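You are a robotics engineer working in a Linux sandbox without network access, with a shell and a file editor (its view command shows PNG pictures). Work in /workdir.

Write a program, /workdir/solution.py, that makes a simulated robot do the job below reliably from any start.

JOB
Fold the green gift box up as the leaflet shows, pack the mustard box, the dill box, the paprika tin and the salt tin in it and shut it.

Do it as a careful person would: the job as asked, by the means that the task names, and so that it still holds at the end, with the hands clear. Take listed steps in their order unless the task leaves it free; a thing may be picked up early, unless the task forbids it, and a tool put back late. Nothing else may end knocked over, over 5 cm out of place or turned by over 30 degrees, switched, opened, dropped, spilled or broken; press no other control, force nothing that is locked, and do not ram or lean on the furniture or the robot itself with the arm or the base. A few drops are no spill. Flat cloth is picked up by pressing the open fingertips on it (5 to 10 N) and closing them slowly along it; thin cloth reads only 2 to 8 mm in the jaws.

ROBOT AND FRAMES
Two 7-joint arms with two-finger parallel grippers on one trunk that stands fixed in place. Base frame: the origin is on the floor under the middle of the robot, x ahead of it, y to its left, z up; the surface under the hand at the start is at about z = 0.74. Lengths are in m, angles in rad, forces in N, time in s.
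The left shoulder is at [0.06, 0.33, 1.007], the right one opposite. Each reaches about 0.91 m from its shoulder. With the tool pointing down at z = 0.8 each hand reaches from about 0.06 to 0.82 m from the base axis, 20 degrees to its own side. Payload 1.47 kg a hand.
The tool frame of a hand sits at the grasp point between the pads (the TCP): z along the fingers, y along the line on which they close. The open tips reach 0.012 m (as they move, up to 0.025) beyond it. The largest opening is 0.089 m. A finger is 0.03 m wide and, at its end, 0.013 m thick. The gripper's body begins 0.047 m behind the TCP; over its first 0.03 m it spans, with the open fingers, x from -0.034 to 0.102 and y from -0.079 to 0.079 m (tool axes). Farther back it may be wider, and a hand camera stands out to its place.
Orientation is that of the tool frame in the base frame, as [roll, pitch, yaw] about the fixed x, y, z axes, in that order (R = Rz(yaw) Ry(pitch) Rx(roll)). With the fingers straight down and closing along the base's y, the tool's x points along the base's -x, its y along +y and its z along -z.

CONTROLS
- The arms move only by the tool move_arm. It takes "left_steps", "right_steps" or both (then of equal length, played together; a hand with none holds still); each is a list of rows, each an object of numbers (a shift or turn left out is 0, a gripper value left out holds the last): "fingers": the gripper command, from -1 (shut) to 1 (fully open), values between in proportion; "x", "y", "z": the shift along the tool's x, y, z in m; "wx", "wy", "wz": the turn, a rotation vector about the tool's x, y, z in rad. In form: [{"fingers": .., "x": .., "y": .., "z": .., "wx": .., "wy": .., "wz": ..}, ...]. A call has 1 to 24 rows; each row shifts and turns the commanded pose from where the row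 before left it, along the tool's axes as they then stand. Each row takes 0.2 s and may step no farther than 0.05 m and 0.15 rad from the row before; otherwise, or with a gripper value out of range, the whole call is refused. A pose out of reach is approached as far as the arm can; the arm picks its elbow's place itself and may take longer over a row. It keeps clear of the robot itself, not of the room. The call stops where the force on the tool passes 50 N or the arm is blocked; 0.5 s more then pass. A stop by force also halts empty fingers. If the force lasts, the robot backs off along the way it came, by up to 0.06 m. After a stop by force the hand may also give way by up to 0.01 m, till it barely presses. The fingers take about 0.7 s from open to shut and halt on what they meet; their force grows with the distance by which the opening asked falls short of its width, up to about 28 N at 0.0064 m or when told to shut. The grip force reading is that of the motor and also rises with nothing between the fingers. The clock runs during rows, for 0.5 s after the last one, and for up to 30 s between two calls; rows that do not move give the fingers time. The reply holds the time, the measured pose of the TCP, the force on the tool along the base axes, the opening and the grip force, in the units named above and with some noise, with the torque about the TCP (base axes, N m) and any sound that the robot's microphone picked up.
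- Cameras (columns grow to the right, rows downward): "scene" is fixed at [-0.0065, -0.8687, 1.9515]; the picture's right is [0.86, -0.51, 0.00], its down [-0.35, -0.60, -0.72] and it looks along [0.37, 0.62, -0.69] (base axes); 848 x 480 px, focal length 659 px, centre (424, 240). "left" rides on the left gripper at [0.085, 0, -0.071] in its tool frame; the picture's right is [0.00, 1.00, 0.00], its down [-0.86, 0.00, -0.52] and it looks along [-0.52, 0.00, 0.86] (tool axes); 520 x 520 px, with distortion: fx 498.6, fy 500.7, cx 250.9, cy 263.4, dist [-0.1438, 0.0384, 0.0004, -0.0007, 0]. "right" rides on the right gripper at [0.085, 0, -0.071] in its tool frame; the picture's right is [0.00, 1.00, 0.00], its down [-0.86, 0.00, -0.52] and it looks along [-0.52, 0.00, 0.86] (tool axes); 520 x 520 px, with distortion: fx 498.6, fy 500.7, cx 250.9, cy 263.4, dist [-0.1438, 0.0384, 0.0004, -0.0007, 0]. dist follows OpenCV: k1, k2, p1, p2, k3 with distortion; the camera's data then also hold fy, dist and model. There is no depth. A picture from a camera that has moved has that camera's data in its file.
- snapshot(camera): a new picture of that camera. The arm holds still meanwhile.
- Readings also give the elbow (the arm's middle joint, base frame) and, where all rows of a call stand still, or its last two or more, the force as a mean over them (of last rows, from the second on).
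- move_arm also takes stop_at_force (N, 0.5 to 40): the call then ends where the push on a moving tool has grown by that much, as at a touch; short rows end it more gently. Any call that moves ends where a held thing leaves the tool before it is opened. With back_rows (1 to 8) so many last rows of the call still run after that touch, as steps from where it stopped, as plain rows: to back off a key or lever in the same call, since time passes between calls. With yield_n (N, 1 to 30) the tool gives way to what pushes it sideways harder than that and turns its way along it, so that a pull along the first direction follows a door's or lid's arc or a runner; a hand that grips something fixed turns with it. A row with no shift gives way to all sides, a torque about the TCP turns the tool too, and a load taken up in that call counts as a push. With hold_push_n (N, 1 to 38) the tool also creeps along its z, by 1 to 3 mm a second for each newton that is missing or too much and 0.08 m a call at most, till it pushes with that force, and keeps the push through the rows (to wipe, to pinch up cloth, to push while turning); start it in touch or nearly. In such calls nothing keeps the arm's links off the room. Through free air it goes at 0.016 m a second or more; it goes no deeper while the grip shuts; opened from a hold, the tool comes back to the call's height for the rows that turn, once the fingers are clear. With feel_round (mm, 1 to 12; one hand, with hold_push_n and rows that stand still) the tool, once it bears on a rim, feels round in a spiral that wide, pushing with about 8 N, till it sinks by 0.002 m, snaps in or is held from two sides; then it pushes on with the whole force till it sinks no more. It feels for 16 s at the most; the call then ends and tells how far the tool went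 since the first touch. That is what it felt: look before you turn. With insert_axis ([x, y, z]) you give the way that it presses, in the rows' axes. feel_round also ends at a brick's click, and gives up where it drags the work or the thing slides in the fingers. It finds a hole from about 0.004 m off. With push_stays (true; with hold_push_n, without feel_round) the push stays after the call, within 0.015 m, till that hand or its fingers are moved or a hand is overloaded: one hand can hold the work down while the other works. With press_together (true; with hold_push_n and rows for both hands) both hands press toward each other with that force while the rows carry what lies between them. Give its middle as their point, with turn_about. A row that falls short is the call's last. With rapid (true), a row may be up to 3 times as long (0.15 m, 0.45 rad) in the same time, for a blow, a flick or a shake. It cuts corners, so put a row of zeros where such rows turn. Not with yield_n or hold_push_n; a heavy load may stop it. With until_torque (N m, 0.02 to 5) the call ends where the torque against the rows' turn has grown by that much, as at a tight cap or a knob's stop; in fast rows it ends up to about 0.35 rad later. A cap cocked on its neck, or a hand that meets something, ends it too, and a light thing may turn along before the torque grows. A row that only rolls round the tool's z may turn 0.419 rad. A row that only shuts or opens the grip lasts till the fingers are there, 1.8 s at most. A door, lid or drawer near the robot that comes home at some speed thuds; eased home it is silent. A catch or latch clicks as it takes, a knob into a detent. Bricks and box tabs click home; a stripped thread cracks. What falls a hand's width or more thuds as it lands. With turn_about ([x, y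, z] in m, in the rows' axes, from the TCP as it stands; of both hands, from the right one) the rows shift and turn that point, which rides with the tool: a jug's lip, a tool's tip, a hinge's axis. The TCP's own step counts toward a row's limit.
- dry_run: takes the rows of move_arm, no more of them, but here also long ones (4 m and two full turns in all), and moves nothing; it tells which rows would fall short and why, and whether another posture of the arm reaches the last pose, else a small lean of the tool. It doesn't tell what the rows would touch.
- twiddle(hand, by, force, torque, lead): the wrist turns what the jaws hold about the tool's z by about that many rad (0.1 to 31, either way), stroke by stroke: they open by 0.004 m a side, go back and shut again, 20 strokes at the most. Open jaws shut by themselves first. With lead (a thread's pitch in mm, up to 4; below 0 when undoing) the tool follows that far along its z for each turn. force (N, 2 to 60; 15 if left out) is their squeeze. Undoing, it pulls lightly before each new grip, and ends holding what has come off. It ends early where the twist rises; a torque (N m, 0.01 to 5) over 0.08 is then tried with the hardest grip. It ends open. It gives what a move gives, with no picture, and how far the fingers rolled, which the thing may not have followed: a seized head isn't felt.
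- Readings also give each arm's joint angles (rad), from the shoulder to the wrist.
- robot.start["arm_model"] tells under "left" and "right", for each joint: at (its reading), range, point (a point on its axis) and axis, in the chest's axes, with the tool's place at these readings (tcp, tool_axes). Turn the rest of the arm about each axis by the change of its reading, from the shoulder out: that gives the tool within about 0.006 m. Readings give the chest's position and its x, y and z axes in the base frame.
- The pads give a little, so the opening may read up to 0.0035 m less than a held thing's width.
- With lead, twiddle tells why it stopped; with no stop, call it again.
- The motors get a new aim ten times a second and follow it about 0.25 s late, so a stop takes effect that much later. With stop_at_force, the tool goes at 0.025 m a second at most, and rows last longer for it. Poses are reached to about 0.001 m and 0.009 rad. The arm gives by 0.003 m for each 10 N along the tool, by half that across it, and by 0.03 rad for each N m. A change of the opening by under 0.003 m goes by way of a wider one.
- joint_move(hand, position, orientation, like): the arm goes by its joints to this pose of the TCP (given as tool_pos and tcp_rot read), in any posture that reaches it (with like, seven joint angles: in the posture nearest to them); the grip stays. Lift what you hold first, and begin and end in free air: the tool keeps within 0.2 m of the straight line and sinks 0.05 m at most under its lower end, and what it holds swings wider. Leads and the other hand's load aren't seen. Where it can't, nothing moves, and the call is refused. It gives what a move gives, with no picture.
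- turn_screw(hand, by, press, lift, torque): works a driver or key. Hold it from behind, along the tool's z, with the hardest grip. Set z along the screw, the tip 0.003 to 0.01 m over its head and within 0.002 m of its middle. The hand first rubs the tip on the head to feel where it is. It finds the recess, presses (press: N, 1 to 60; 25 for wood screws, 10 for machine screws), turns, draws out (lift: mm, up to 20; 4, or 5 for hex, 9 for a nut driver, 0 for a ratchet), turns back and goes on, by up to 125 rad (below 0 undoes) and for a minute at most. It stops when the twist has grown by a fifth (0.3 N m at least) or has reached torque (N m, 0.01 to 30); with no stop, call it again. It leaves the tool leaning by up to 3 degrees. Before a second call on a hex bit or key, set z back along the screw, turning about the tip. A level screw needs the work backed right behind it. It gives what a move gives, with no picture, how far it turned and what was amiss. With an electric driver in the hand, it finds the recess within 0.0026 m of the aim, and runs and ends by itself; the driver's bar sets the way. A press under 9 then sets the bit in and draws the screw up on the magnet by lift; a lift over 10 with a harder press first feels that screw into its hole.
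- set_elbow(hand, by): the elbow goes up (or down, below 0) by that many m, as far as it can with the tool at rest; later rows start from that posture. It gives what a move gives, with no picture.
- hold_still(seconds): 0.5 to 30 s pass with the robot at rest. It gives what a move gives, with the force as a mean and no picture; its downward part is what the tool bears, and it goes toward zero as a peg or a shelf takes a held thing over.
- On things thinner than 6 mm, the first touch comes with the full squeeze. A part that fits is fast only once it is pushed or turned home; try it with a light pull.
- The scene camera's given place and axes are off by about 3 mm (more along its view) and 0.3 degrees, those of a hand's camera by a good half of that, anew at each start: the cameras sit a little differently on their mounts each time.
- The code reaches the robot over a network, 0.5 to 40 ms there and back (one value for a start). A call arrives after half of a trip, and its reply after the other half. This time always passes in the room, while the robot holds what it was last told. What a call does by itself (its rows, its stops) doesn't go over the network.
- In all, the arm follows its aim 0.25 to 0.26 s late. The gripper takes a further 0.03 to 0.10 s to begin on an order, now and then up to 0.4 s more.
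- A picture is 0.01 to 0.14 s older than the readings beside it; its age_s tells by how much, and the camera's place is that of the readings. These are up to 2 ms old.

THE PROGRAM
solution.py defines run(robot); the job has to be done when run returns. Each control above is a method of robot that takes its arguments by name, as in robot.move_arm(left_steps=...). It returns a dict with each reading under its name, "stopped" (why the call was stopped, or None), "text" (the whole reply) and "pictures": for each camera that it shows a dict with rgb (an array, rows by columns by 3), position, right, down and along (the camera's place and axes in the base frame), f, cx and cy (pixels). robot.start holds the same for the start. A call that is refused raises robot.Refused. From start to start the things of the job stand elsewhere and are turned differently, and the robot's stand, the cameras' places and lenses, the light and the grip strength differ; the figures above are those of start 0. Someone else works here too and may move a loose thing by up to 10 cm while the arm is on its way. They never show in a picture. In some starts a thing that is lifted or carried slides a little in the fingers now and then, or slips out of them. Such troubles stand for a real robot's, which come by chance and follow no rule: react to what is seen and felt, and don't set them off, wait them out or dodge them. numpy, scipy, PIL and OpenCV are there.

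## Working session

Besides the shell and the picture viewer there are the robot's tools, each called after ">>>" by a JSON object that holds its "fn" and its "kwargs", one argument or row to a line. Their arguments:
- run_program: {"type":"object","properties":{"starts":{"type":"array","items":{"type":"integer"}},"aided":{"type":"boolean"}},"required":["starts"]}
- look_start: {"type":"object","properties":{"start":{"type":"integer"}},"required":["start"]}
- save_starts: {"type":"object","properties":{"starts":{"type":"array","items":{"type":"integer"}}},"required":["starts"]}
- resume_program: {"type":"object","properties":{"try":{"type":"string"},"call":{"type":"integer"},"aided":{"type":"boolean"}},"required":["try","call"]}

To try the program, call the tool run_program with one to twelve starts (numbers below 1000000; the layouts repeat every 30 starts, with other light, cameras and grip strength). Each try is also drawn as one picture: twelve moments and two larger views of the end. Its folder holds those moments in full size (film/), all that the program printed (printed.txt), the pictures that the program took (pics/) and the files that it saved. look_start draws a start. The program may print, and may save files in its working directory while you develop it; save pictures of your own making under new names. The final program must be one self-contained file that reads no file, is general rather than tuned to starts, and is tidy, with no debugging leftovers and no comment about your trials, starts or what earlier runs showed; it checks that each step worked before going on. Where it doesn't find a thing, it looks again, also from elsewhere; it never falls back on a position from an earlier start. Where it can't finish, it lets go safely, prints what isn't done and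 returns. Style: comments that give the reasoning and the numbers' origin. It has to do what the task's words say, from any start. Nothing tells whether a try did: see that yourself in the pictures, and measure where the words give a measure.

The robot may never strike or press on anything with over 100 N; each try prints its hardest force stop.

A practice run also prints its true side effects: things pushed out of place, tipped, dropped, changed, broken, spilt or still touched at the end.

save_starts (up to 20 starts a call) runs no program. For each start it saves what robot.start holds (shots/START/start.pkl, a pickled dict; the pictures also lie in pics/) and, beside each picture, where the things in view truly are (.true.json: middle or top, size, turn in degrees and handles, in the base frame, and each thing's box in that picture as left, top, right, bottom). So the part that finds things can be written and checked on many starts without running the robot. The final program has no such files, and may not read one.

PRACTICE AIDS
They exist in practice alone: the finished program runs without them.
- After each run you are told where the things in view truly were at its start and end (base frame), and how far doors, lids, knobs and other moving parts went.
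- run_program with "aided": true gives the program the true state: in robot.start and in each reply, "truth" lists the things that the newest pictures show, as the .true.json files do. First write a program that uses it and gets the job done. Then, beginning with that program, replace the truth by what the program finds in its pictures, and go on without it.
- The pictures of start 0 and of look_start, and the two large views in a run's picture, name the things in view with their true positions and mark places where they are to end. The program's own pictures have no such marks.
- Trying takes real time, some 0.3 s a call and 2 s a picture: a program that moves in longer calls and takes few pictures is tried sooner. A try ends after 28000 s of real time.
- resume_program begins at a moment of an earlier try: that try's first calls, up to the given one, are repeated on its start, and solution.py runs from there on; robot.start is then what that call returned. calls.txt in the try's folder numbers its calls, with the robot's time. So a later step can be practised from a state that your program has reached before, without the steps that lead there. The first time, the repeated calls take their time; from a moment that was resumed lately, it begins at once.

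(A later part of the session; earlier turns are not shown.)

```bash
cd /workdir; ls; ls src dev/src_052; for f in src/*.py; do b=$(basename $f); cmp -s $f dev/src_052/$b || echo "differs: $b"; done; diff dev/src_052/e_steps.py src/e_steps.py; cat dev/mk.sh; cat dev/x_top.py
```

```text
__pycache__
dev
pics
runs
shots
solution.py
src
start0
dev/src_052:
a_geometry.py
b_arms.py
c_vision.py
d_scene.py
e_steps.py
f_job.py
y_fixed.py
z_dev.py

src:
a_geometry.py
b_arms.py
c_vision.py
d_scene.py
e_steps.py
f_job.py
y_fixed.py
z_dev.py
differs: e_steps.py
519a520,521
>         self.wedged = False         # whether it may have fallen into the gap by the right wall
>         self.fished = False         # whether it has been set in its slot from there
652a655,656
>         if self.wedged:
>             return self.fish_out()
668a673,674
>             else:       # the hand stops up to 40 mm after the slip
>                 self.wedged = self.spice.round and self.box.from_base(arms.tip("right"))[0] < HALF_U
671a678,703
>     def fish_out(self):
>         """Takes a tin from the gap by the right wall to its slot. Its metal mirrors the card there, so it is felt for.
> 
>         Whether it stands on its edge or leans on its neighbour, its rim can be taken along the wall, 25 mm up.
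>         Tipped by 40 degrees more, it falls flat when it is let go."""
>         scene, arms, box, squeeze = self.scene, self.arms, self.box, self.spice.width - 9
> 
>         def poses(camera):
>             upright = box.pose((70, self.slot[1], 20), -UP, camera * U, self.spice.width + 14)      # 3 mm off the wall
>             return upright, box.pose((*self.slot[:2], 70), leaning(-U, 40), camera * U, squeeze)
> 
>         self.wedged = False
>         upright, tipped = min(map(poses, (-1, 1)), key=lambda way: scene.effort("right", way))
>         scene.go("right", shifted(upright, 70 * UP))
>         scene.busy.add("right")
>         arms.move("right", [shifted(upright, 47 * UP)], 20)
>         arms.touch("right", upright, 4)
>         arms.grip("right", squeeze)
>         if not self.is_held():
>             raise Failed(f"the {self.spice_name} is not in the gap by the wall")
>         arms.move("right", [shifted(upright, 50 * UP)._replace(opening=squeeze), tipped], 12, holding=True)
>         self.fished = arms.touch("right", shifted(tipped, -47 * UP))
>         arms.grip("right", self.spice.width + 9)
>         self.rise()
>         scene.spices.pop(self.spice_name, None)
> 
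694c726
<         return self.in_box
---
>         return self.in_box or self.fished       # a tin that was fished out may lie with its label down
#!/bin/bash
# mk.sh [experiment.py ...] : dev build
cd /workdir; cat src/[a-h]_*.py src/y_fixed.py src/z_dev.py "$@" > solution.py; python -c "import ast;ast.parse(open('solution.py').read())"; date +%T

DROPS = [(82, 0), (62, 0), (72, 0), (70, 30), (85, 30), (100, 30), (55, 30)]
def experiment(spy):
    scene = Scene(spy); a = scene.arms
    folds = {'front': 89, 'back': 91, 'lid': -39}
    for s in (-1, 1): folds.update({('front ear', s): 89, ('back ear', s): 89, ('outer', s): 90, ('strip', s): 81, ('inner', s): 98})
    folds.update({('outer', -1): 46, ('strip', -1): 56, ('inner', -1): 50})
    scene.box = Box(479, 203, -77, folds); scene.edge = 384.0; scene.tray = vec(633, -266, 112)
    scene.shifts.update(left=vec(0.4, 1.5, -1), right=vec(2.7, 1.1, -0.2))
    scene.spices = {'salt tin': vec(690, -308, 106)}
    name = 'paprika tin'
    def true(n): return scene.box.from_base(1000 * np.array(spy.truth[n]['centre']))
    for i, (u, speed) in enumerate(DROPS):
        step = Pack(scene, name, 1)
        if i:
            if spy.truth[name]['tilt'] % 178 > 5 or abs(true(name)[0]) > 52: log('NOT FLAT'); break
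            p = step.grip(1000 * np.array(spy.truth[name]['centre']) + 9 * UP, scene.box.yaw - 90, -12, 56)
            scene.go('right', shifted(p, 60 * UP)); a.move('right', [p], 20); a.grip('right', 37); a.move('right', [shifted(p, 60 * UP)._replace(opening=37)], 20)
        beside, above, _ = step.carry(scene.box, -12, -1)
        at = shifted(above, scene.box.R @ U * (u - 33))
        if speed:
            a.move('right', [shifted(at, scene.box.R @ U * 4 * speed)], 20)
            a.send('right', [shifted(at, scene.box.R @ U * k * speed)._replace(opening=37 if k > -1 else 70) for k in (3, 2, 1, 0, -1, -2)])
        else: a.move('right', [at], 20)
        scene.busy.add('right'); scene.let_go()
        step.wedged = True; scene.looks = dict(SPICES)
        try:
            done = step.done(); log('=== DROP', u, speed, 'true', I_(true(name)), spy.truth[name]['tilt'], 'done', done, step.in_box, step.wedged)
            if not done and true(name)[0] < 95: carry_out(scene, [step])
        except Failed as f: log('GAVE UP', f)
        scene.let_go(); log('=== AFTER', I_(true(name)), spy.truth[name]['tilt'], 'label', step.spice.label is not None, 'dill', I_(true('dill box')))
```

```bash
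cd /workdir; wc -l src/*.py; cat src/e_steps.py | sed -n 1,400p
```

```text
   190 src/a_geometry.py
   348 src/b_arms.py
   313 src/c_vision.py
   189 src/d_scene.py
   890 src/e_steps.py
   104 src/f_job.py
     2 src/y_fixed.py
   137 src/z_dev.py
  2173 total


# ---------------------------------------------------------------------------
# The steps of the job.
#
# A crease springs back by 20 degrees at least, and keeps about 0.59 of the
# angle at which it has been held for a few seconds. Whatever is to stay upright
# by itself is therefore bent to 150 degrees or more.
# ---------------------------------------------------------------------------

PAD = 7.5           # thickness of a fingertip
FACE = 15.0         # half the width of a finger
HAND_AT = {-1: "left", 1: "right"}


def on_arc(radius, angle, outside=0.0):
    """(away from the box, up) from a crease, for a point of its flap, `outside` mm off the middle layer."""
    return radius * cos(angle) + outside * sin(angle), CARD / 2 + radius * sin(angle) - outside * cos(angle)


def holder_pose(box, u, v, towards, lean, camera=1):
    """Shut fingers standing on the floor with their lowest edge at (u, v), the wrist leaning away."""
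    towards = unit([*towards, 0])
    return box.pose((u, v, CARD), leaning(towards, lean), camera * towards, 0, (camera * FACE, 0))


class Flap:
    """Poses of fingers that work on a flap of the floor from outside, with their flat side."""

    def __init__(self, box, outwards, length, opening=0, along=0.0, camera=1):
        self.box, self.outwards, self.length, self.opening, self.camera = box, outwards, length, opening, camera
        self.crease = outwards * [HALF_U, HALF_V, 0] + along * np.cross(UP, outwards)
        self.inwards = box.R @ -outwards

    def finger(self, out, w, lean=0):
        """The fingers' leading edge `out` mm from the crease and w mm above the table."""
        return self.box.pose(self.crease + out * self.outwards + w * UP, leaning(self.outwards, lean),
                             -self.camera * self.outwards, self.opening, (self.camera * FACE, 0))

    def beside(self, w):
        return self.finger(self.length + 8, w)

    def on(self, radius, angle, lean=0):
        return self.finger(*on_arc(radius, angle, CARD / 2), lean)


class Step:
    """A step of the job, done chiefly by the hand on one side of the box (1: right, -1: left)."""

    yaws = (-90, -105, -75, -120, -60)      # headings of the box to choose from; at -90 its front faces the robot
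    margin = 15                             # mm between card and tray
    least = {}                              # the angles that these creases have at least once the step is done
    disturbed = ()                          # other creases that it may change
    tilt, seen_from = 0, None               # how they are looked at

    def __init__(self, scene, side):
        self.scene, self.arms, self.side = scene, scene.arms, side

    @property
    def hand(self):
        return HAND_AT[self.side]

    @property
    def box(self):
        return self.scene.box

    def paths(self, box):
        """(hand, poses): the farthest poses of each stretch of the work, by which a place for it is chosen."""
        raise NotImplementedError

    def act(self):
        raise NotImplementedError

    def done(self):
        self.scene.survey(self.hand, [*self.least, *self.disturbed], self.tilt, self.seen_from)
        return all(self.box.folds.get(crease, 0) >= angle for crease, angle in self.least.items())

    def suits(self, box, strain, spare):
        """Whether the step can be done with the box there, with that many mm to spare."""
        return (box.x - self.scene.edge >= 60 + spare and self.scene.tray_gap(box) >= self.margin + spare
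                and all(self.scene.effort(hand, poses) <= strain for hand, poses in self.paths(box)))

    def expect(self, folds):
        self.scene.box = self.box.folded(folds)

    def pinch(self, hand):
        """Shuts the fingers on a single layer of card, which reads 3 mm."""
        if not 1.5 < self.arms.grip(hand, 0) < 8:
            raise Failed(f"the {hand} hand has missed the card")

    def floor_holder(self, box):
        """The other hand, standing on the half of the floor that is farther from this side."""
        return holder_pose(box, -50 * self.side, -12, (-self.side, -1), 20, -1)

    def hold_down(self, pose, force):
        hand = OTHER[self.hand]
        if hand not in self.arms.holding:
            self.scene.let_go()
            self.scene.reach(hand, shifted(pose, 2 * UP))
            self.arms.hold_down(hand, force)

    def press_down_to(self, goal, newtons):
        """The arm gives by up to 1 mm a newton: aims lower till the hand is at the goal's height."""
        arms, hand = self.arms, self.hand
        for _ in range(12):
            short = arms.pose(hand).p[2] - goal.p[2]
            if short < 2:
                break
            spare = newtons - arms.force(hand)[2]
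            arms.move(hand, [shifted(arms.aim[hand], -UP * np.clip(0.5 * spare, 0, min(short, 4)))] * 3)
        arms.wait(6)

    def find_edge(self, flap, newtons, twist=0):
        """Sets the fingertips on the table beside the flap's 3 mm edge and pushes on that edge."""
        arms, hand = self.arms, self.hand
        above, below = (swung(flap.beside(w), np.zeros(3), UP, twist) for w in (5, -6))
        arms.move(hand, [above], 15)
        if not arms.touch(hand, below):     # the flap juts out over the table's edge
            arms.move(hand, [shifted(arms.aim[hand], UP * (TABLE + 0.5 - arms.tip(hand)[2]))])
        arms.push(hand, [arms.aim[hand]] * 7, 3 * flap.inwards, in_touch=False)
        arms.push(hand, [arms.aim[hand]] * 5, newtons * flap.inwards)

    def get_under(self, flap, newtons):
        """Gets the open fingers under a flap that lies flat on the table.

        Friction lifts its edge, but a fingertip never gets lower on that edge than where it began.
        So one finger lifts the edge while the other stays low and then takes it over."""
        arms, hand, twist = self.arms, self.hand, 5
        self.find_edge(flap, newtons, twist)
        corner, tip = flap.opening / 2 + PAD, tip_length(flap.opening)
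        first, second = vec(FACE, corner, tip), vec(FACE, -corner, tip - 13)
        tilt = math.degrees(math.asin(13 / (2 * corner)))

        def push(path):
            arms.push(hand, path, newtons * flap.inwards)

        # The edge draws back by about 1.5 mm as it rises.
        push([shifted(swung(arms.aim[hand], first, -flap.inwards, tilt * share), share * (16 * UP + 1.5 * flap.inwards))
              for share in np.linspace(0, 1, 7)[1:]])
        level = swung(arms.aim[hand], first, UP, -twist)
        twisted = swung(level, second, UP, -twist)
        push([level, twisted, twisted] + [swung(twisted, second, flap.inwards, tilt * k / 3) for k in range(1, 4)])
        level = swung(arms.aim[hand], second, UP, twist)
        push([shifted(swung(level, second, np.cross(flap.inwards, UP), lean), lift * UP)
              for lift, lean in ((0, 0), (5, 8), (9, 16), (12, 24), (15, 32), (18, 40))])
        arms.move(hand, [flap.finger(flap.length - 18, 28, 48), flap.finger(flap.length - 30, 31, 55)], 6)


class RaiseFront(Step):
    """Done wherever the blank lies, for only a raised wall gives a good hold to slide it by."""

    name = "raise the front wall"
    least = {"front": 83}       # leaning out farther, it would hold its ears in the way of the side walls
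    disturbed = (("front ear", -1), ("front ear", 1))
    sway = 70       # the robot places the elbows itself, up to this far from where they are planned

    def suits(self, box, strain, spare):
        return True

    def plan(self, room, sway):
        """The working hand's side, its flap while it lifts the wall and while it creases it, and the pose
        of the hand that holds the floor down behind the wall; or None.

        While the wall is lifted the hands are in line, or the blank would turn. Wall and ears swing
        past the holder with `room` mm to spare."""
        box, scene = self.box, self.scene
        swept = [block for angle in range(80, 161, 10) for block in card_blocks(box.folded({"front": angle}), ("front", *self.disturbed))]

        def rated(hand, poses):
            """The effort that the poses take, and the room."""
            chain, effort = self.arms.chains[hand], scene.effort(hand, poses)
            if effort > DOABLE:
                return math.inf, None
            return effort, np.vstack([chain.balls(q, 0, sway) for q in chain.follow(poses)])

        @functools.cache
        def working(hand, lift_u, crease_u, camera):
            lift, crease = (Flap(box, -V, WALL, 0, u, camera) for u in (lift_u, crease_u))
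            return lift, crease, *rated(hand, [lift.beside(60), lift.beside(0), lift.on(46, 100), crease.finger(-62, 28)])

        @functools.cache
        def holding(hand, lean, u, azimuth, camera):
            pose = holder_pose(box, u, 35, (cos(azimuth), sin(azimuth)), lean, camera)
            if gap_to_blocks(hand_balls(pose), swept) < room:
                return pose, math.inf, None
            return pose, *rated(hand, [backed(pose, 50), pose])

        azimuths = (-30, -15, *range(0, 181, 30), 195, 210)
        stands = itertools.product((25, 32, 40, 50), (-75, -60, -40, 40, 60, 75), azimuths, (1, -1))
        works = itertools.product(OTHER, (-45, -25, 25, 45), (-40, 40), (-1, 1))    # clear of the thumb notch
        best, least = None, math.inf
        for stand, (hand, lift_u, crease_u, camera) in itertools.product(stands, works):
            lean, u = stand[:2]
            if abs(u - lift_u) > 50:
                continue
            lift, crease, effort, worker = working(hand, lift_u, crease_u, camera)
            cost = effort + lean / 25 + abs(u - lift_u) / 100 + abs(u - crease_u) / 200
            if cost < least:
                pose, effort, holder = holding(OTHER[hand], *stand)
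                uncrossed = SIDE_OF[hand] * (crease.finger(0, 0).p - backed(pose, 250).p)[1] > -40
                if cost + effort < least and uncrossed and gap_between(worker, holder) > 10:
                    best, least = (-SIDE_OF[hand], lift, crease, pose), cost + effort
        return best

    def drag_nearer(self):
        """Presses the open fingers on the blank and drags it towards where the farther shoulder is nearest.
        It follows the fingertips by about half of their way."""
        scene, arms, box = self.scene, self.arms, self.box
        places = (box.at(box.x + x, box.y + y, box.yaw) for x, y in itertools.product(range(-90, 91, 10), repeat=2))
        places = sorted(places, key=lambda place: max(np.linalg.norm(place.origin - chain.shoulder) for chain in arms.chains.values()))
        goal = next((place for place in places if place.x > scene.edge + 70 and scene.tray_gap(place) > 15), box)
        way = goal.origin - box.origin
        poses = [box.pose((0, 20, CARD + 2), -UP, x, 70) for x in (U, V, -U, -V)]
        effort, hand, pose = min(((scene.effort(hand, [pose, shifted(pose, way)]), hand, pose) for hand in OTHER for pose in poses),
                                 key=lambda choice: choice[0])
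        if effort < math.inf and way.any():
            scene.reach(hand, pose)
            arms.push(hand, [arms.aim[hand]] * 6, -12 * UP)
            arms.push(hand, [shifted(arms.aim[hand], way * k / 12) for k in range(1, 13)], -12 * UP)
            scene.box = goal
            scene.withdraw(hand)
            scene.survey(hand)

    def planned(self):
        """Drags the blank till there is a plan. Each drag that was in vain lets the margins shrink;
        an ear that brushes the holder only bends and turns the blank a little."""
        margins = [(6, self.sway), (6, 70), (1, 65), (-3, 60)]
        for drags in range(5):
            for room, sway in dict.fromkeys(margins[:drags + 2]):
                if plan := self.plan(room, sway):
                    return plan
            self.drag_nearer()
        raise Failed("the hands cannot both get at the blank")

    def lift_edge(self, flap, angles, newtons):
        """Takes the edge along its arc by friction, pushing it towards the crease all the while."""
        arms, hand = self.arms, self.hand

        def spoke(a):
            return flap.length * (UP * sin(a) - flap.inwards * cos(a))

        for a0, a1 in zip(angles, angles[1:]):
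            path = [shifted(arms.aim[hand], spoke(a) - spoke(a0)) for a in np.linspace(a0, a1, 5)[1:]]
            arms.push(hand, path, -newtons * unit(spoke((a0 + a1) / 2)))
            if arms.force(hand) @ flap.inwards > -0.3 * newtons:
                raise Failed("the front wall's edge has slipped off the fingers")

    def act(self):
        self.scene.let_go()
        self.side, flap, crease, holder = self.planned()
        self.sway += 15     # a further try leaves the arms more room
        arms, hand, angle = self.arms, self.hand, self.box.folds.get("front", 0)
        # The table's friction (0.45) alone would barely bear the push on the edge, so the holder pulls against it.
        self.hold_down(holder, -30 * UP - 6 * flap.inwards)
        self.scene.reach(hand, flap.beside(12))
        if angle < 6:
            # The first stroke leaves the edge 8 mm up, so that the second can begin from below it.
            self.find_edge(flap, 13)
            self.lift_edge(flap, (0, 12, 28), 13)
            arms.move(hand, [flap.finger(WALL + 3, 24)], 10)
        if angle < 30:
            arms.move(hand, [flap.finger(WALL + 4, 2.5)], 10)
            arms.push(hand, [arms.aim[hand]] * 5, 3 * flap.inwards, in_touch=False)
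            arms.push(hand, [arms.aim[hand]] * 3, 9 * flap.inwards)
            self.lift_edge(flap, max(angle, 8) + vec(6, 22, 38), 9)
        arms.move(hand, [flap.finger(25, 36), flap.finger(0, 44), flap.on(46, 100), crease.on(48, 120), crease.on(50, 135)], 8)
        # Beyond 135 degrees the ears bear on the side flaps and have to bend: the tips press on the top edge.
        arms.move(hand, [crease.finger(-52, 38), crease.finger(-62, 28)], 6)
        self.press_down_to(crease.finger(-62, 33), 22)
        arms.move(hand, [crease.finger(-62, 50), crease.finger(-56, 70), crease.finger(-30, 110)], 12)
        self.expect({"front": 87, **dict.fromkeys(self.disturbed, -16)})
        self.scene.busy.discard(hand)
        self.scene.let_go()


class LiftBack(Step):
    """Back wall, lid and tuck flap come up in one piece, as their creases are still stiff."""

    name = "lift the back wall"
    yaws = (0, 15, -15, 30, -30)    # the hand leans far out over the tuck flap, which it can only do at its own side
    least = {"back": 25}

    def flap(self, box):
        return Flap(box, V, TUCK_V - HALF_V, 46)

    def holder(self, box):
        return holder_pose(box, 0, -5, (0, -1), 25)

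    def paths(self, box):
        flap = self.flap(box)
        return [("right", [self.holder(box)]),
                ("left", [flap.beside(0), flap.on(195, 8, 55), flap.on(195, 95, 55), flap.on(260, 38, 55)])]

    def suits(self, box, strain, spare):
        return self.flap(box).beside(0).p[0] > self.scene.edge + 35 and super().suits(box, strain, spare)    # both tips on the table

    def act(self):
        arms, flap = self.arms, self.flap(self.box)
        self.hold_down(self.holder(self.box), -22 * UP)
        self.scene.reach("left", flap.beside(12))
        self.get_under(flap, 5)
        arms.move("left", [flap.on(195, a, 55) for a in range(15, 96, 10)], 25)
        arms.move("left", [flap.on(200, a, 55) for a in (80, 65, 50, 38)] + [flap.on(260, 38, 55)], 35)
        self.expect({"back": 40})
        self.scene.busy.discard("left")
        self.scene.let_go()


class CreaseBack(Step):
    """The hand takes the lid and folds the back wall far forward with it. The lid is kept upright
    meanwhile, so it leans back afterwards and leaves the box open."""

    name = "crease the back wall"
    yaws = LiftBack.yaws
    drift = 26              # the box is drawn forward this far, or wall and lid would lock against each other
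    margin = 15 + drift
    least = {"back": 80}
    disturbed = ("lid", ("back ear", -1), ("back ear", 1))
    tilt = 30

    def grip(self, box, wall, lid, ahead=0, opening=0):
        """The fingers over the tuck flap and on to the lid, for these slopes of back wall and lid."""
        out, w = on_arc(WALL, wall)
        along = vec(0, cos(lid), sin(lid))
        # The gripper's body begins 47 mm behind the TCP; it stays 4 mm off the tuck's edge.
        point = vec(0, HALF_V + out - ahead, w) + along * (LID + TUCK - 43)
        return Pose(box.to_base(point), box.R @ axes(-along, U), opening)

    def paths(self, box):
        return [("left", [backed(self.grip(box, 40, 40), 70), self.grip(box, 125, 130, 24), self.grip(box, 158, 90, 26)])]

    def act(self):
        arms, box, wall = self.arms, self.box, self.box.folds["back"]
        lid = wall + box.folds.get("lid", 0)

        def walk(*way):
            arms.move("left", [self.grip(box, *place) for place in way], 15, holding=True)

        self.scene.reach("left", self.grip(box, wall, lid, opening=70), 70)
        self.pinch("left")
        walk(*np.linspace((wall, lid), (90, 90), 5)[1:])
        walk((102, 108, 12), (115, 122, 20), (125, 130, 24), (129, 122, 26))
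        # From 135 degrees on the ears have to bend. The lid must be upright by then, or the push would drive the box away.
        walk((129, 105, 26), (130, 90, 26), (144, 90, 26), (158, 90, 26))
        self.scene.box = box.at(*box.to_base(-self.drift * V)[:2], box.yaw)
        self.press_down_to(shifted(self.grip(box, 159, 90, 26), -4 * UP), 32)
        walk(*((wall, lid, self.drift) for wall, lid in ((148, 95), (135, 95), (120, 90), (105, 82), (94, 72))))
        arms.grip("left", 89)
        self.scene.withdraw("left")
        self.scene.box = box.at(*box.to_base(-14 * V)[:2], box.yaw)
        self.expect({"back": 92, "lid": -32, ("back ear", -1): -42, ("back ear", 1): -42})

    def done(self):
        # The ears show best how far the wall has been bent: 161 degrees leave them at -42, and 144 at -5.
        return super().done() and self.box.folds["back ear", -1] + self.box.folds["back ear", 1] < -40


class FoldEars(Step):
    """The hand comes from the side. One finger sweeps the ear in and on towards its wall, while the
    other backs that wall from outside."""

    def __init__(self, scene, side):
        super().__init__(scene, side)
        self.name = f"fold in the {self.hand} ears"
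        self.least = {("front ear", side): 55, ("back ear", side): 55}
        # From above, an ear that is still out would be edge-on, or hidden by the lid's wing.
        self.tilt, self.seen_from = 30, side * U

    def pose(self, box, end, u, inside, opening=38):
        """Astride the plane of the front (end -1) or back wall (end 1), the inner pad `inside` mm within it."""
        v = end * (HALF_V - inside + opening / 2)
        return box.pose((self.side * u, v, 22), leaning(self.side * U, 62), UP, opening)

    def start(self, box, end):
        """Behind the ear, whose tip stands up to 50 mm out from the wall; the finger is 13 mm thick."""
        return self.pose(box, end, 120, -72)

    def paths(self, box):
        poses = [pose for end in (-1, 1) for pose in (backed(self.start(box, end), 45), self.pose(box, end, 70, 28))]
        return [(OTHER[self.hand], [self.floor_holder(box)]), (self.hand, poses)]

    def act(self):
        arms, hand = self.arms, self.hand
        self.hold_down(self.floor_holder(self.box), -22 * UP)
        for end, wall in ((-1, "front"), (1, "back")):
            def way(*places):
                return [self.pose(self.box, end, *place) for place in places]

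            if self.box.folds.get((wall + " ear", self.side), 0) >= 55:
                continue
            start = self.start(self.box, end)
            if hand in self.scene.busy:
                arms.move(hand, [backed(start, 45), start], 30)
            else:
                self.scene.reach(hand, start, 45)
            arms.move(hand, way((121, -54), (124, -42), (132, -28), (138, -12), (138, 10), (128, 24), (112, 30),
                                (95, 30), (70, 28), (70, 23, 29), (70, 17.5, 19)), 8)
            arms.wait(2.5)
            arms.move(hand, way((112, 17.5, 19)), 12)
            self.expect({(wall + " ear", self.side): 87})
```

```bash
cd /workdir; cp dev/solution_052.py solution.py; sed -n 490,800p src/e_steps.py
```

```text
        self.scene.withdraw(hand, 70)
        if arms.clicks == clicks:       # tabs that are only just in their slots go home with a push on the wall's top
            self.scene.reach(hand, self.pose(self.box, 94, 70, 0, 0), 30)
            arms.touch(hand, self.pose(self.box, 94, 57, 0, 0), 15)
            self.scene.withdraw(hand)
        self.clicked |= arms.clicks > clicks

    def done(self):
        standing = super().done()
        if standing:
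            self.expect({"front": 89, "back": 91, self.inner: 98})      # the ears now hold those walls upright
        elif self.box.folds.get(self.inner, 0) > 40:
            self.expect({self.strip: 50, self.inner: 65})       # green on green, so only its curl is seen, not how much
        else:
            self.expect({self.strip: 0})
        return standing and self.clicked


class Pack(Step):
    """The lid's wings will reach down along both sides, so the spices go in the middle: the two
    boxes side by side, and a tin on each."""

    # (lean, way of the camera in the box). With the camera towards the lid, the hand has to lean away from it.
    HOLDS = ((18, 1), (0, -1), (-12, -1), (28, 1))

    def __init__(self, scene, spice, side):
        super().__init__(scene, 1)
        self.name, self.spice_name = f"pack the {spice}", spice
        self.slot = vec(33 * side, 2, CARD + SPICE_HEIGHT * (2 if self.spice.round else 1))     # of its top
        self.in_box = False
        self.wedged = False         # whether it may have fallen into the gap by the right wall
        self.fished = False         # whether it has been set in its slot from there
        self.corrections = 0        # how often it was to be set right within the box

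    @property
    def spice(self):
        return self.scene.looks[self.spice_name]

    @property
    def top(self):
        return TABLE + self.slot[2] if self.in_box else SPICE_TOP

    def grip(self, top, heading, lean, opening, tilt=0, depth=13):
        """The fingers astride the spice with the camera towards the heading, their lowest corner that deep below
        its top. They lean about the line on which they close, so the pads lie flat all the same; a tilt about
        the heading tilts the spice too."""
        x = vec(cos(heading), sin(heading), 0)
        R = axes(leaning(-x, lean), x)
        tip = top + UP * (FACE * abs(sin(lean)) - depth)
        pose = Pose(tip - R[:, 2] * tip_length(min(opening, self.spice.width)), R, opening)
        return swung(pose, R.T @ (top - UP * SPICE_HEIGHT / 2 - pose.p), x, tilt)

    def carry(self, box, lean, camera):
        """The poses beside the box, above the slot and in it. The spice comes in over the right wall, past the
        lid's wing, with its foot just 15 mm above the walls, so that it would not fall far."""
        # Down at the floor, the outer finger's knuckle clears the side wall only if the hand tilts inwards.
        tilt = 0 if self.spice.round else -12 * camera * np.sign(self.slot[0])
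        pose = self.grip(box.to_base(self.slot), box.yaw + 90 * camera, lean, self.spice.width, tilt)
        # The full squeeze comes 6.4 mm short of the width. Fingers told to shut would flick a spice that slips out.
        pose = pose._replace(opening=self.spice.width - 9)
        above = shifted(pose, UP * (97 - self.slot[2]))
        return shifted(above, box.R @ U * (200 - self.slot[0])), above, pose

    def paths(self, box):
        return [("right", [*self.carry(box, *self.HOLDS[0]), self.grip(box.to_base((-60, 0, 100)), box.yaw + 90, 18, 46)])]

    def gap(self, balls):
        """How far the balls keep from the tray's rim, the other spices and the box's walls."""
        scene = self.scene
        spices = [Block(vec(x, y, TABLE), turn(UP, yaw), vec(*SPICES[name].outline.max(0), SPICE_TOP - TABLE))
                  for name, (x, y, yaw) in scene.spices.items() if name != self.spice_name]
        return min(gap_between(balls, scene.rim()), gap_to_blocks(balls, spices + card_blocks(self.box, list(PANELS)[1:])))

    def plan(self, place, opening, depth=13):
        """The easiest way to a spice at that place by which it could be put down: (pose, lean, camera) or None."""
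        chain, blocks = self.arms.chains["right"], card_blocks(self.box, list(PANELS)[1:]) + self.scene.obstacles()[:1]
        # Balls for the open tips, and for the room through which they shut: a rim there would be taken along.
        across = ((opening / 2 + 6, 6, 6), (min(opening, self.spice.width) / 2 + 4, 0, 9))
        tips = np.array([(x, s * y, tip_length(opening) - back, r) for y, back, r in across for x in (-9, 9) for s in (-1, 1)])
        headings = place[2] + np.arange(0, 360, 18 if self.spice.round or depth == 0 else 180)
        ways = []
        for lean, camera in self.HOLDS:
            effort = self.scene.effort("right", self.carry(self.box, lean, camera))
            for heading, tilt in itertools.product(headings, (0, -12, 12, -24, 24) if self.in_box else (0,)):
                pose = self.grip(vec(*place[:2], self.top), heading, lean, opening, tilt, depth - abs(tilt) / 4)
                gap = min(self.gap(np.c_[tips[:, :3] @ pose.R.T + pose.p, tips[:, 3]]), gap_to_blocks(hand_balls(pose), blocks))
                q = chain.solve(pose) if gap > -3 and effort < math.inf else None
                if q is not None:
                    cost = effort + chain.strain(q) + 0.1 * max(0, 6 - gap) + 0.01 * abs(lean) + 0.03 * abs(tilt)
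                    ways.append((cost, pose, lean, camera))
        return min(ways, key=lambda way: way[0])[1:] if ways else None

    def drag_free(self, place):
        """Drags the spice, with the fingertips pressed lightly on its top, to the nearest place where it can be taken."""
        scene, arms, way = self.scene, self.arms, self.plan(place, 12, 0)
        along = vec(cos(place[2]), sin(place[2]), 0) * (self.spice.outline[:, 0].max() - self.spice.width / 2)

        def free(shift):
            body = np.array([(*(place + shift + s * along)[:2], TABLE + 8, self.spice.width / 2) for s in (-1, 1)])
            return self.gap(body) > 3 and self.plan(place + shift, self.spice.width + 30)

        shifts = (distance * vec(cos(angle), sin(angle), 0) for distance in (18, 30, 42, 60, 80) for angle in range(0, 360, 30))
        shift = next(filter(free, shifts), None)
        if way is None or shift is None or self.in_box:     # card holds it back more than the fingertips can pull
            raise Failed(f"the {self.spice_name} cannot be got at")
        scene.go("right", shifted(way[0], 60 * UP))
        scene.busy.add("right")
        arms.move("right", [shifted(way[0], 6 * UP)], 20)
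        arms.push("right", [arms.aim["right"]] * 8, -3 * UP)
        arms.push("right", [shifted(arms.aim["right"], shift * k / 12) for k in range(1, 13)], -3 * UP)
        self.rise()

    def rise(self):
        self.arms.move("right", [shifted(self.arms.aim["right"], by * UP) for by in (20, 85)], 20)
        self.scene.busy.discard("right")

    def find(self):
        """A spice that has slipped out may have fallen the other way up."""
        scene, name, near = self.scene, self.spice_name, self.arms.tip("right")[:2]
        try:
            scene.find_spices([name], near)
        except Failed:
            scene.looks[name] = SPICES[name] if self.spice.label is None else overturned(self.spice)
            scene.find_spices([name], near)

    def is_held(self):
        return abs(self.arms.opening("right") - self.spice.width) <= 4

    def take(self):
        """Ends with the spice in the fingers. Returns the lean and the way of the camera."""
        scene, arms, name = self.scene, self.arms, self.spice_name
        for _ in range(5):
            if name not in scene.spices:
                self.find()
            thought = scene.spices.pop(name)
            way = self.plan(thought, self.spice.width + (12 if self.in_box else 18))
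            if way is None:
                self.drag_free(thought)
                continue
            pose, lean, camera = way
            scene.go("right", backed(pose, 65))
            # A last look from close by, as the spice may have been moved meanwhile.
            seen = search_spice(scene.picture("right"), self.spice, self.top, thought, 25)
            if seen is not None:
                angle = 0 if self.spice.round else wrap(2 * (seen[2] - thought[2])) / 2
                if np.linalg.norm((seen - thought)[:2]) < 8 and abs(angle) < 8:
                    break
                scene.spices[name] = seen
        else:
            raise Failed(f"the {name} does not stay where it was seen")
        pose = swung(shifted(pose, (seen - thought) * [1, 1, 0]), vec(0, 0, tip_length(self.spice.width)), UP, angle)
        scene.busy.add("right")
        arms.move("right", [backed(pose, 30)], 25)
        if arms.touch("right", pose, 6):    # the fingers have met something on their way down
            arms.move("right", [backed(arms.aim["right"], 3)])
        arms.grip("right", self.spice.width - 9)
        if not self.is_held():
            raise Failed(f"the {name} is not in the fingers")
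        return lean, camera

    def act(self):
        scene, arms = self.scene, self.arms
        if scene.busy:
            scene.let_go()
            scene.survey("right")
        if self.wedged:
            return self.fish_out()
        self.corrections += self.in_box
        beside, above, pose = self.carry(self.box, *self.take())
        taken_at = arms.aim["right"]._replace(opening=pose.opening)
        lifted = shifted(taken_at, 75 * UP)
        try:
            arms.move("right", [lifted], 20, holding=True)
            if not self.is_held():
                raise Failed(f"the {self.spice_name} has slipped out of the fingers")
            scene.go("right", beside, holding=True)
            arms.move("right", [above], 30, holding=True)
            if box_moved(scene.picture("right"), self.box):
                raise Failed("the box is no longer where it was")
        except Failed:
            if self.is_held():      # it goes back where it came from
                scene.go("right", lifted, holding=True)
                self.put_down(taken_at)
            else:       # the hand stops up to 40 mm after the slip
                self.wedged = self.spice.round and self.box.from_base(arms.tip("right"))[0] < HALF_U
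            raise
        self.put_down(pose)

    def fish_out(self):
        """Takes a tin from the gap by the right wall to its slot. Its metal mirrors the card there, so it is felt for.

        Whether it stands on its edge or leans on its neighbour, its rim can be taken along the wall, 25 mm up.
        Tipped by 40 degrees more, it falls flat when it is let go."""
        scene, arms, box, squeeze = self.scene, self.arms, self.box, self.spice.width - 9

        def poses(camera):
            upright = box.pose((70, self.slot[1], 20), -UP, camera * U, self.spice.width + 14)      # 3 mm off the wall
            return upright, box.pose((*self.slot[:2], 70), leaning(-U, 40), camera * U, squeeze)

        self.wedged = False
        upright, tipped = min(map(poses, (-1, 1)), key=lambda way: scene.effort("right", way))
        scene.go("right", shifted(upright, 70 * UP))
        scene.busy.add("right")
        arms.move("right", [shifted(upright, 47 * UP)], 20)
        arms.touch("right", upright, 4)
        arms.grip("right", squeeze)
        if not self.is_held():
            raise Failed(f"the {self.spice_name} is not in the gap by the wall")
        arms.move("right", [shifted(upright, 50 * UP)._replace(opening=squeeze), tipped], 12, holding=True)
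        self.fished = arms.touch("right", shifted(tipped, -47 * UP))
        arms.grip("right", self.spice.width + 9)
        self.rise()
        scene.spices.pop(self.spice_name, None)

    def put_down(self, pose):
        arms = self.arms
        arms.move("right", [shifted(pose, 12 * UP)], 20, holding=True)
        arms.touch("right", shifted(pose, -6 * UP))
        arms.grip("right", self.spice.width + 9)
        self.rise()

    def out_of_the_way(self, place):
        """The wings come down to 74 mm from the middle, and the tuck flap to 44 mm before it.
        A spice on the floor also has to keep to its own half."""
        outline = np.pad(self.spice.outline, ((0, 0), (0, 1))) @ turn(UP, place[2]).T + (*place[:2], TABLE)
        u, v, _ = self.box.from_base(outline).T
        return np.abs(u).max() < 72 and v.min() > -44 and (self.spice.round or (u * np.sign(self.slot[0])).min() > 2)

    def done(self):
        """A spice that is in the box but will not be set right is left there; shutting the lid shows whether it may."""
        scene, picture = self.scene, self.scene.survey("right")
        seen = search_spice(picture, self.spice, TABLE + self.slot[2], self.box.origin, 90)
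        self.in_box = seen is not None and all(np.abs(self.box.from_base(seen)[:2]) < (HALF_U, HALF_V))
        if self.in_box and self.corrections < 2 and not self.out_of_the_way(seen):
            scene.spices[self.spice_name] = seen
            return False
        return self.in_box or self.fished       # a tin that was fished out may lie with its label down


def on_lid(slope, along, inside=0.0, tuck=None):
    """A point `along` the lid from its hinge or, with the tuck flap's angle, along that from its crease."""
    point = vec(0, HALF_V, CARD / 2 + WALL)
    if tuck is not None:
        point, slope = on_lid(slope, LID), slope + tuck
    return point + along * vec(0, cos(slope), sin(slope)) + inside * vec(0, -sin(slope), cos(slope))


class BendLidFlaps(Step):
    """The box is too light to be worked against, so one hand always holds the lid while the other bends."""

    name = "bend the lid's wings and tuck flap"
    yaws = (-90, -97, -83)
    least = {("wing", -1): 80, ("wing", 1): 80, "tuck": 40}
    disturbed = ("lid",)
    tilt = 30
    least_slope = 50        # the open lid rests at 49 to 58 degrees; the fingers open wide enough for the difference

    def at_wing(self, box, side, slope, past, inside, opening, height=66, tilt=15):
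        """The hand comes from the side, astride the lid's plane, its tips `past` mm beyond the wing's
        crease; the inner pad is `inside` mm before that plane."""
        along = vec(0, cos(slope), sin(slope))
        point = on_lid(slope, height, inside - opening / 2) + side * U * (WING_U + past)
        return box.pose(point, -side * U * cos(tilt) - along * sin(tilt), -along, opening)

    def over_wing(self, box, slope):
        """The right hand's hold across the wing while that is still flat. It has to reach well on to the lid,
        or the box would swing about the crease; the palm (71 mm behind the tips) only allows that from above."""
        return self.at_wing(box, 1, slope, -27, 0, 0, 95, 25)

    def at_tuck(self, box, angle, off=0):
        """Shut fingers behind the tuck flap of the upright lid."""
        point = on_lid(90, 42, -CARD / 2 - off, angle) - 15 * U
        return box.pose(point, leaning(-V, 0.7 * max(0, angle - 70)), V, 0, (-FACE, 0))

    def paths(self, box):
        right = [backed(self.over_wing(box, self.least_slope), 90), self.at_wing(box, 1, 90, -25, 28, 38),
                 self.at_wing(box, 1, 130, -25, 5, 7), backed(self.at_wing(box, 1, 103, -25, 62, 89), 110)]
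        left = [backed(self.at_wing(box, -1, 90, 38, -22, 38), 40), self.at_wing(box, -1, 90, -25, 28, 38)]
        return [("right", right), ("left", left), ("left", [backed(self.at_tuck(box, 0, 12), 50), self.at_tuck(box, 110)])]

    def suits(self, box, strain, spare):
        # Afterwards the tuck flap overhangs the front wall, by which the box is slid; and it may drift by some mm.
        drifted = box.at(box.x + 10, box.y + 4, box.yaw)
        return super().suits(box, strain, spare) and ShutLid(self.scene, -1).suits(drifted, strain, spare)

    def fold_wing(self, side):
        """Ends with wing and lid pinched together, so that this hand now holds the lid."""
        hand = HAND_AT[side]
        way = [(40, -22, 38), (40, 8, 38), (30, 22, 38), (15, 29, 38), (0, 30, 38), (-25, 28, 38), (-25, 23, 29),
               (-25, 17.5, 19), (-25, 9.5, 11)]
        poses = [self.at_wing(self.box, side, 90, *place) for place in way]
        self.scene.reach(hand, poses[0], 40)
        self.arms.move(hand, poses[1:], 8)
        self.arms.move(hand, [self.holding_lid(side, 90)] * 2)
        if not 4.5 < self.arms.opening(hand) < 10:      # two layers read 6 to 8 mm
            raise Failed(f"the {hand} wing has not been folded onto the lid")
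        self.expect({("wing", side): 172})

    def holding_lid(self, side, slope):
        return self.at_wing(self.box, side, slope, -25, 5, 7)._replace(opening=0)

    def leave_lid(self, side, slope):
        """Only the inner finger opens, and far enough for the wing to spring back past it."""
        hand = HAND_AT[side]
        self.arms.move(hand, [self.at_wing(self.box, side, slope, -25, inside, opening)
                              for inside, opening in ((16, 20), (32, 42), (48, 66), (62, 89))], 20)
        self.expect({("wing", side): 104})
        self.scene.withdraw(hand, 110)

    def act(self):
        scene, arms, box = self.scene, self.arms, self.box
```

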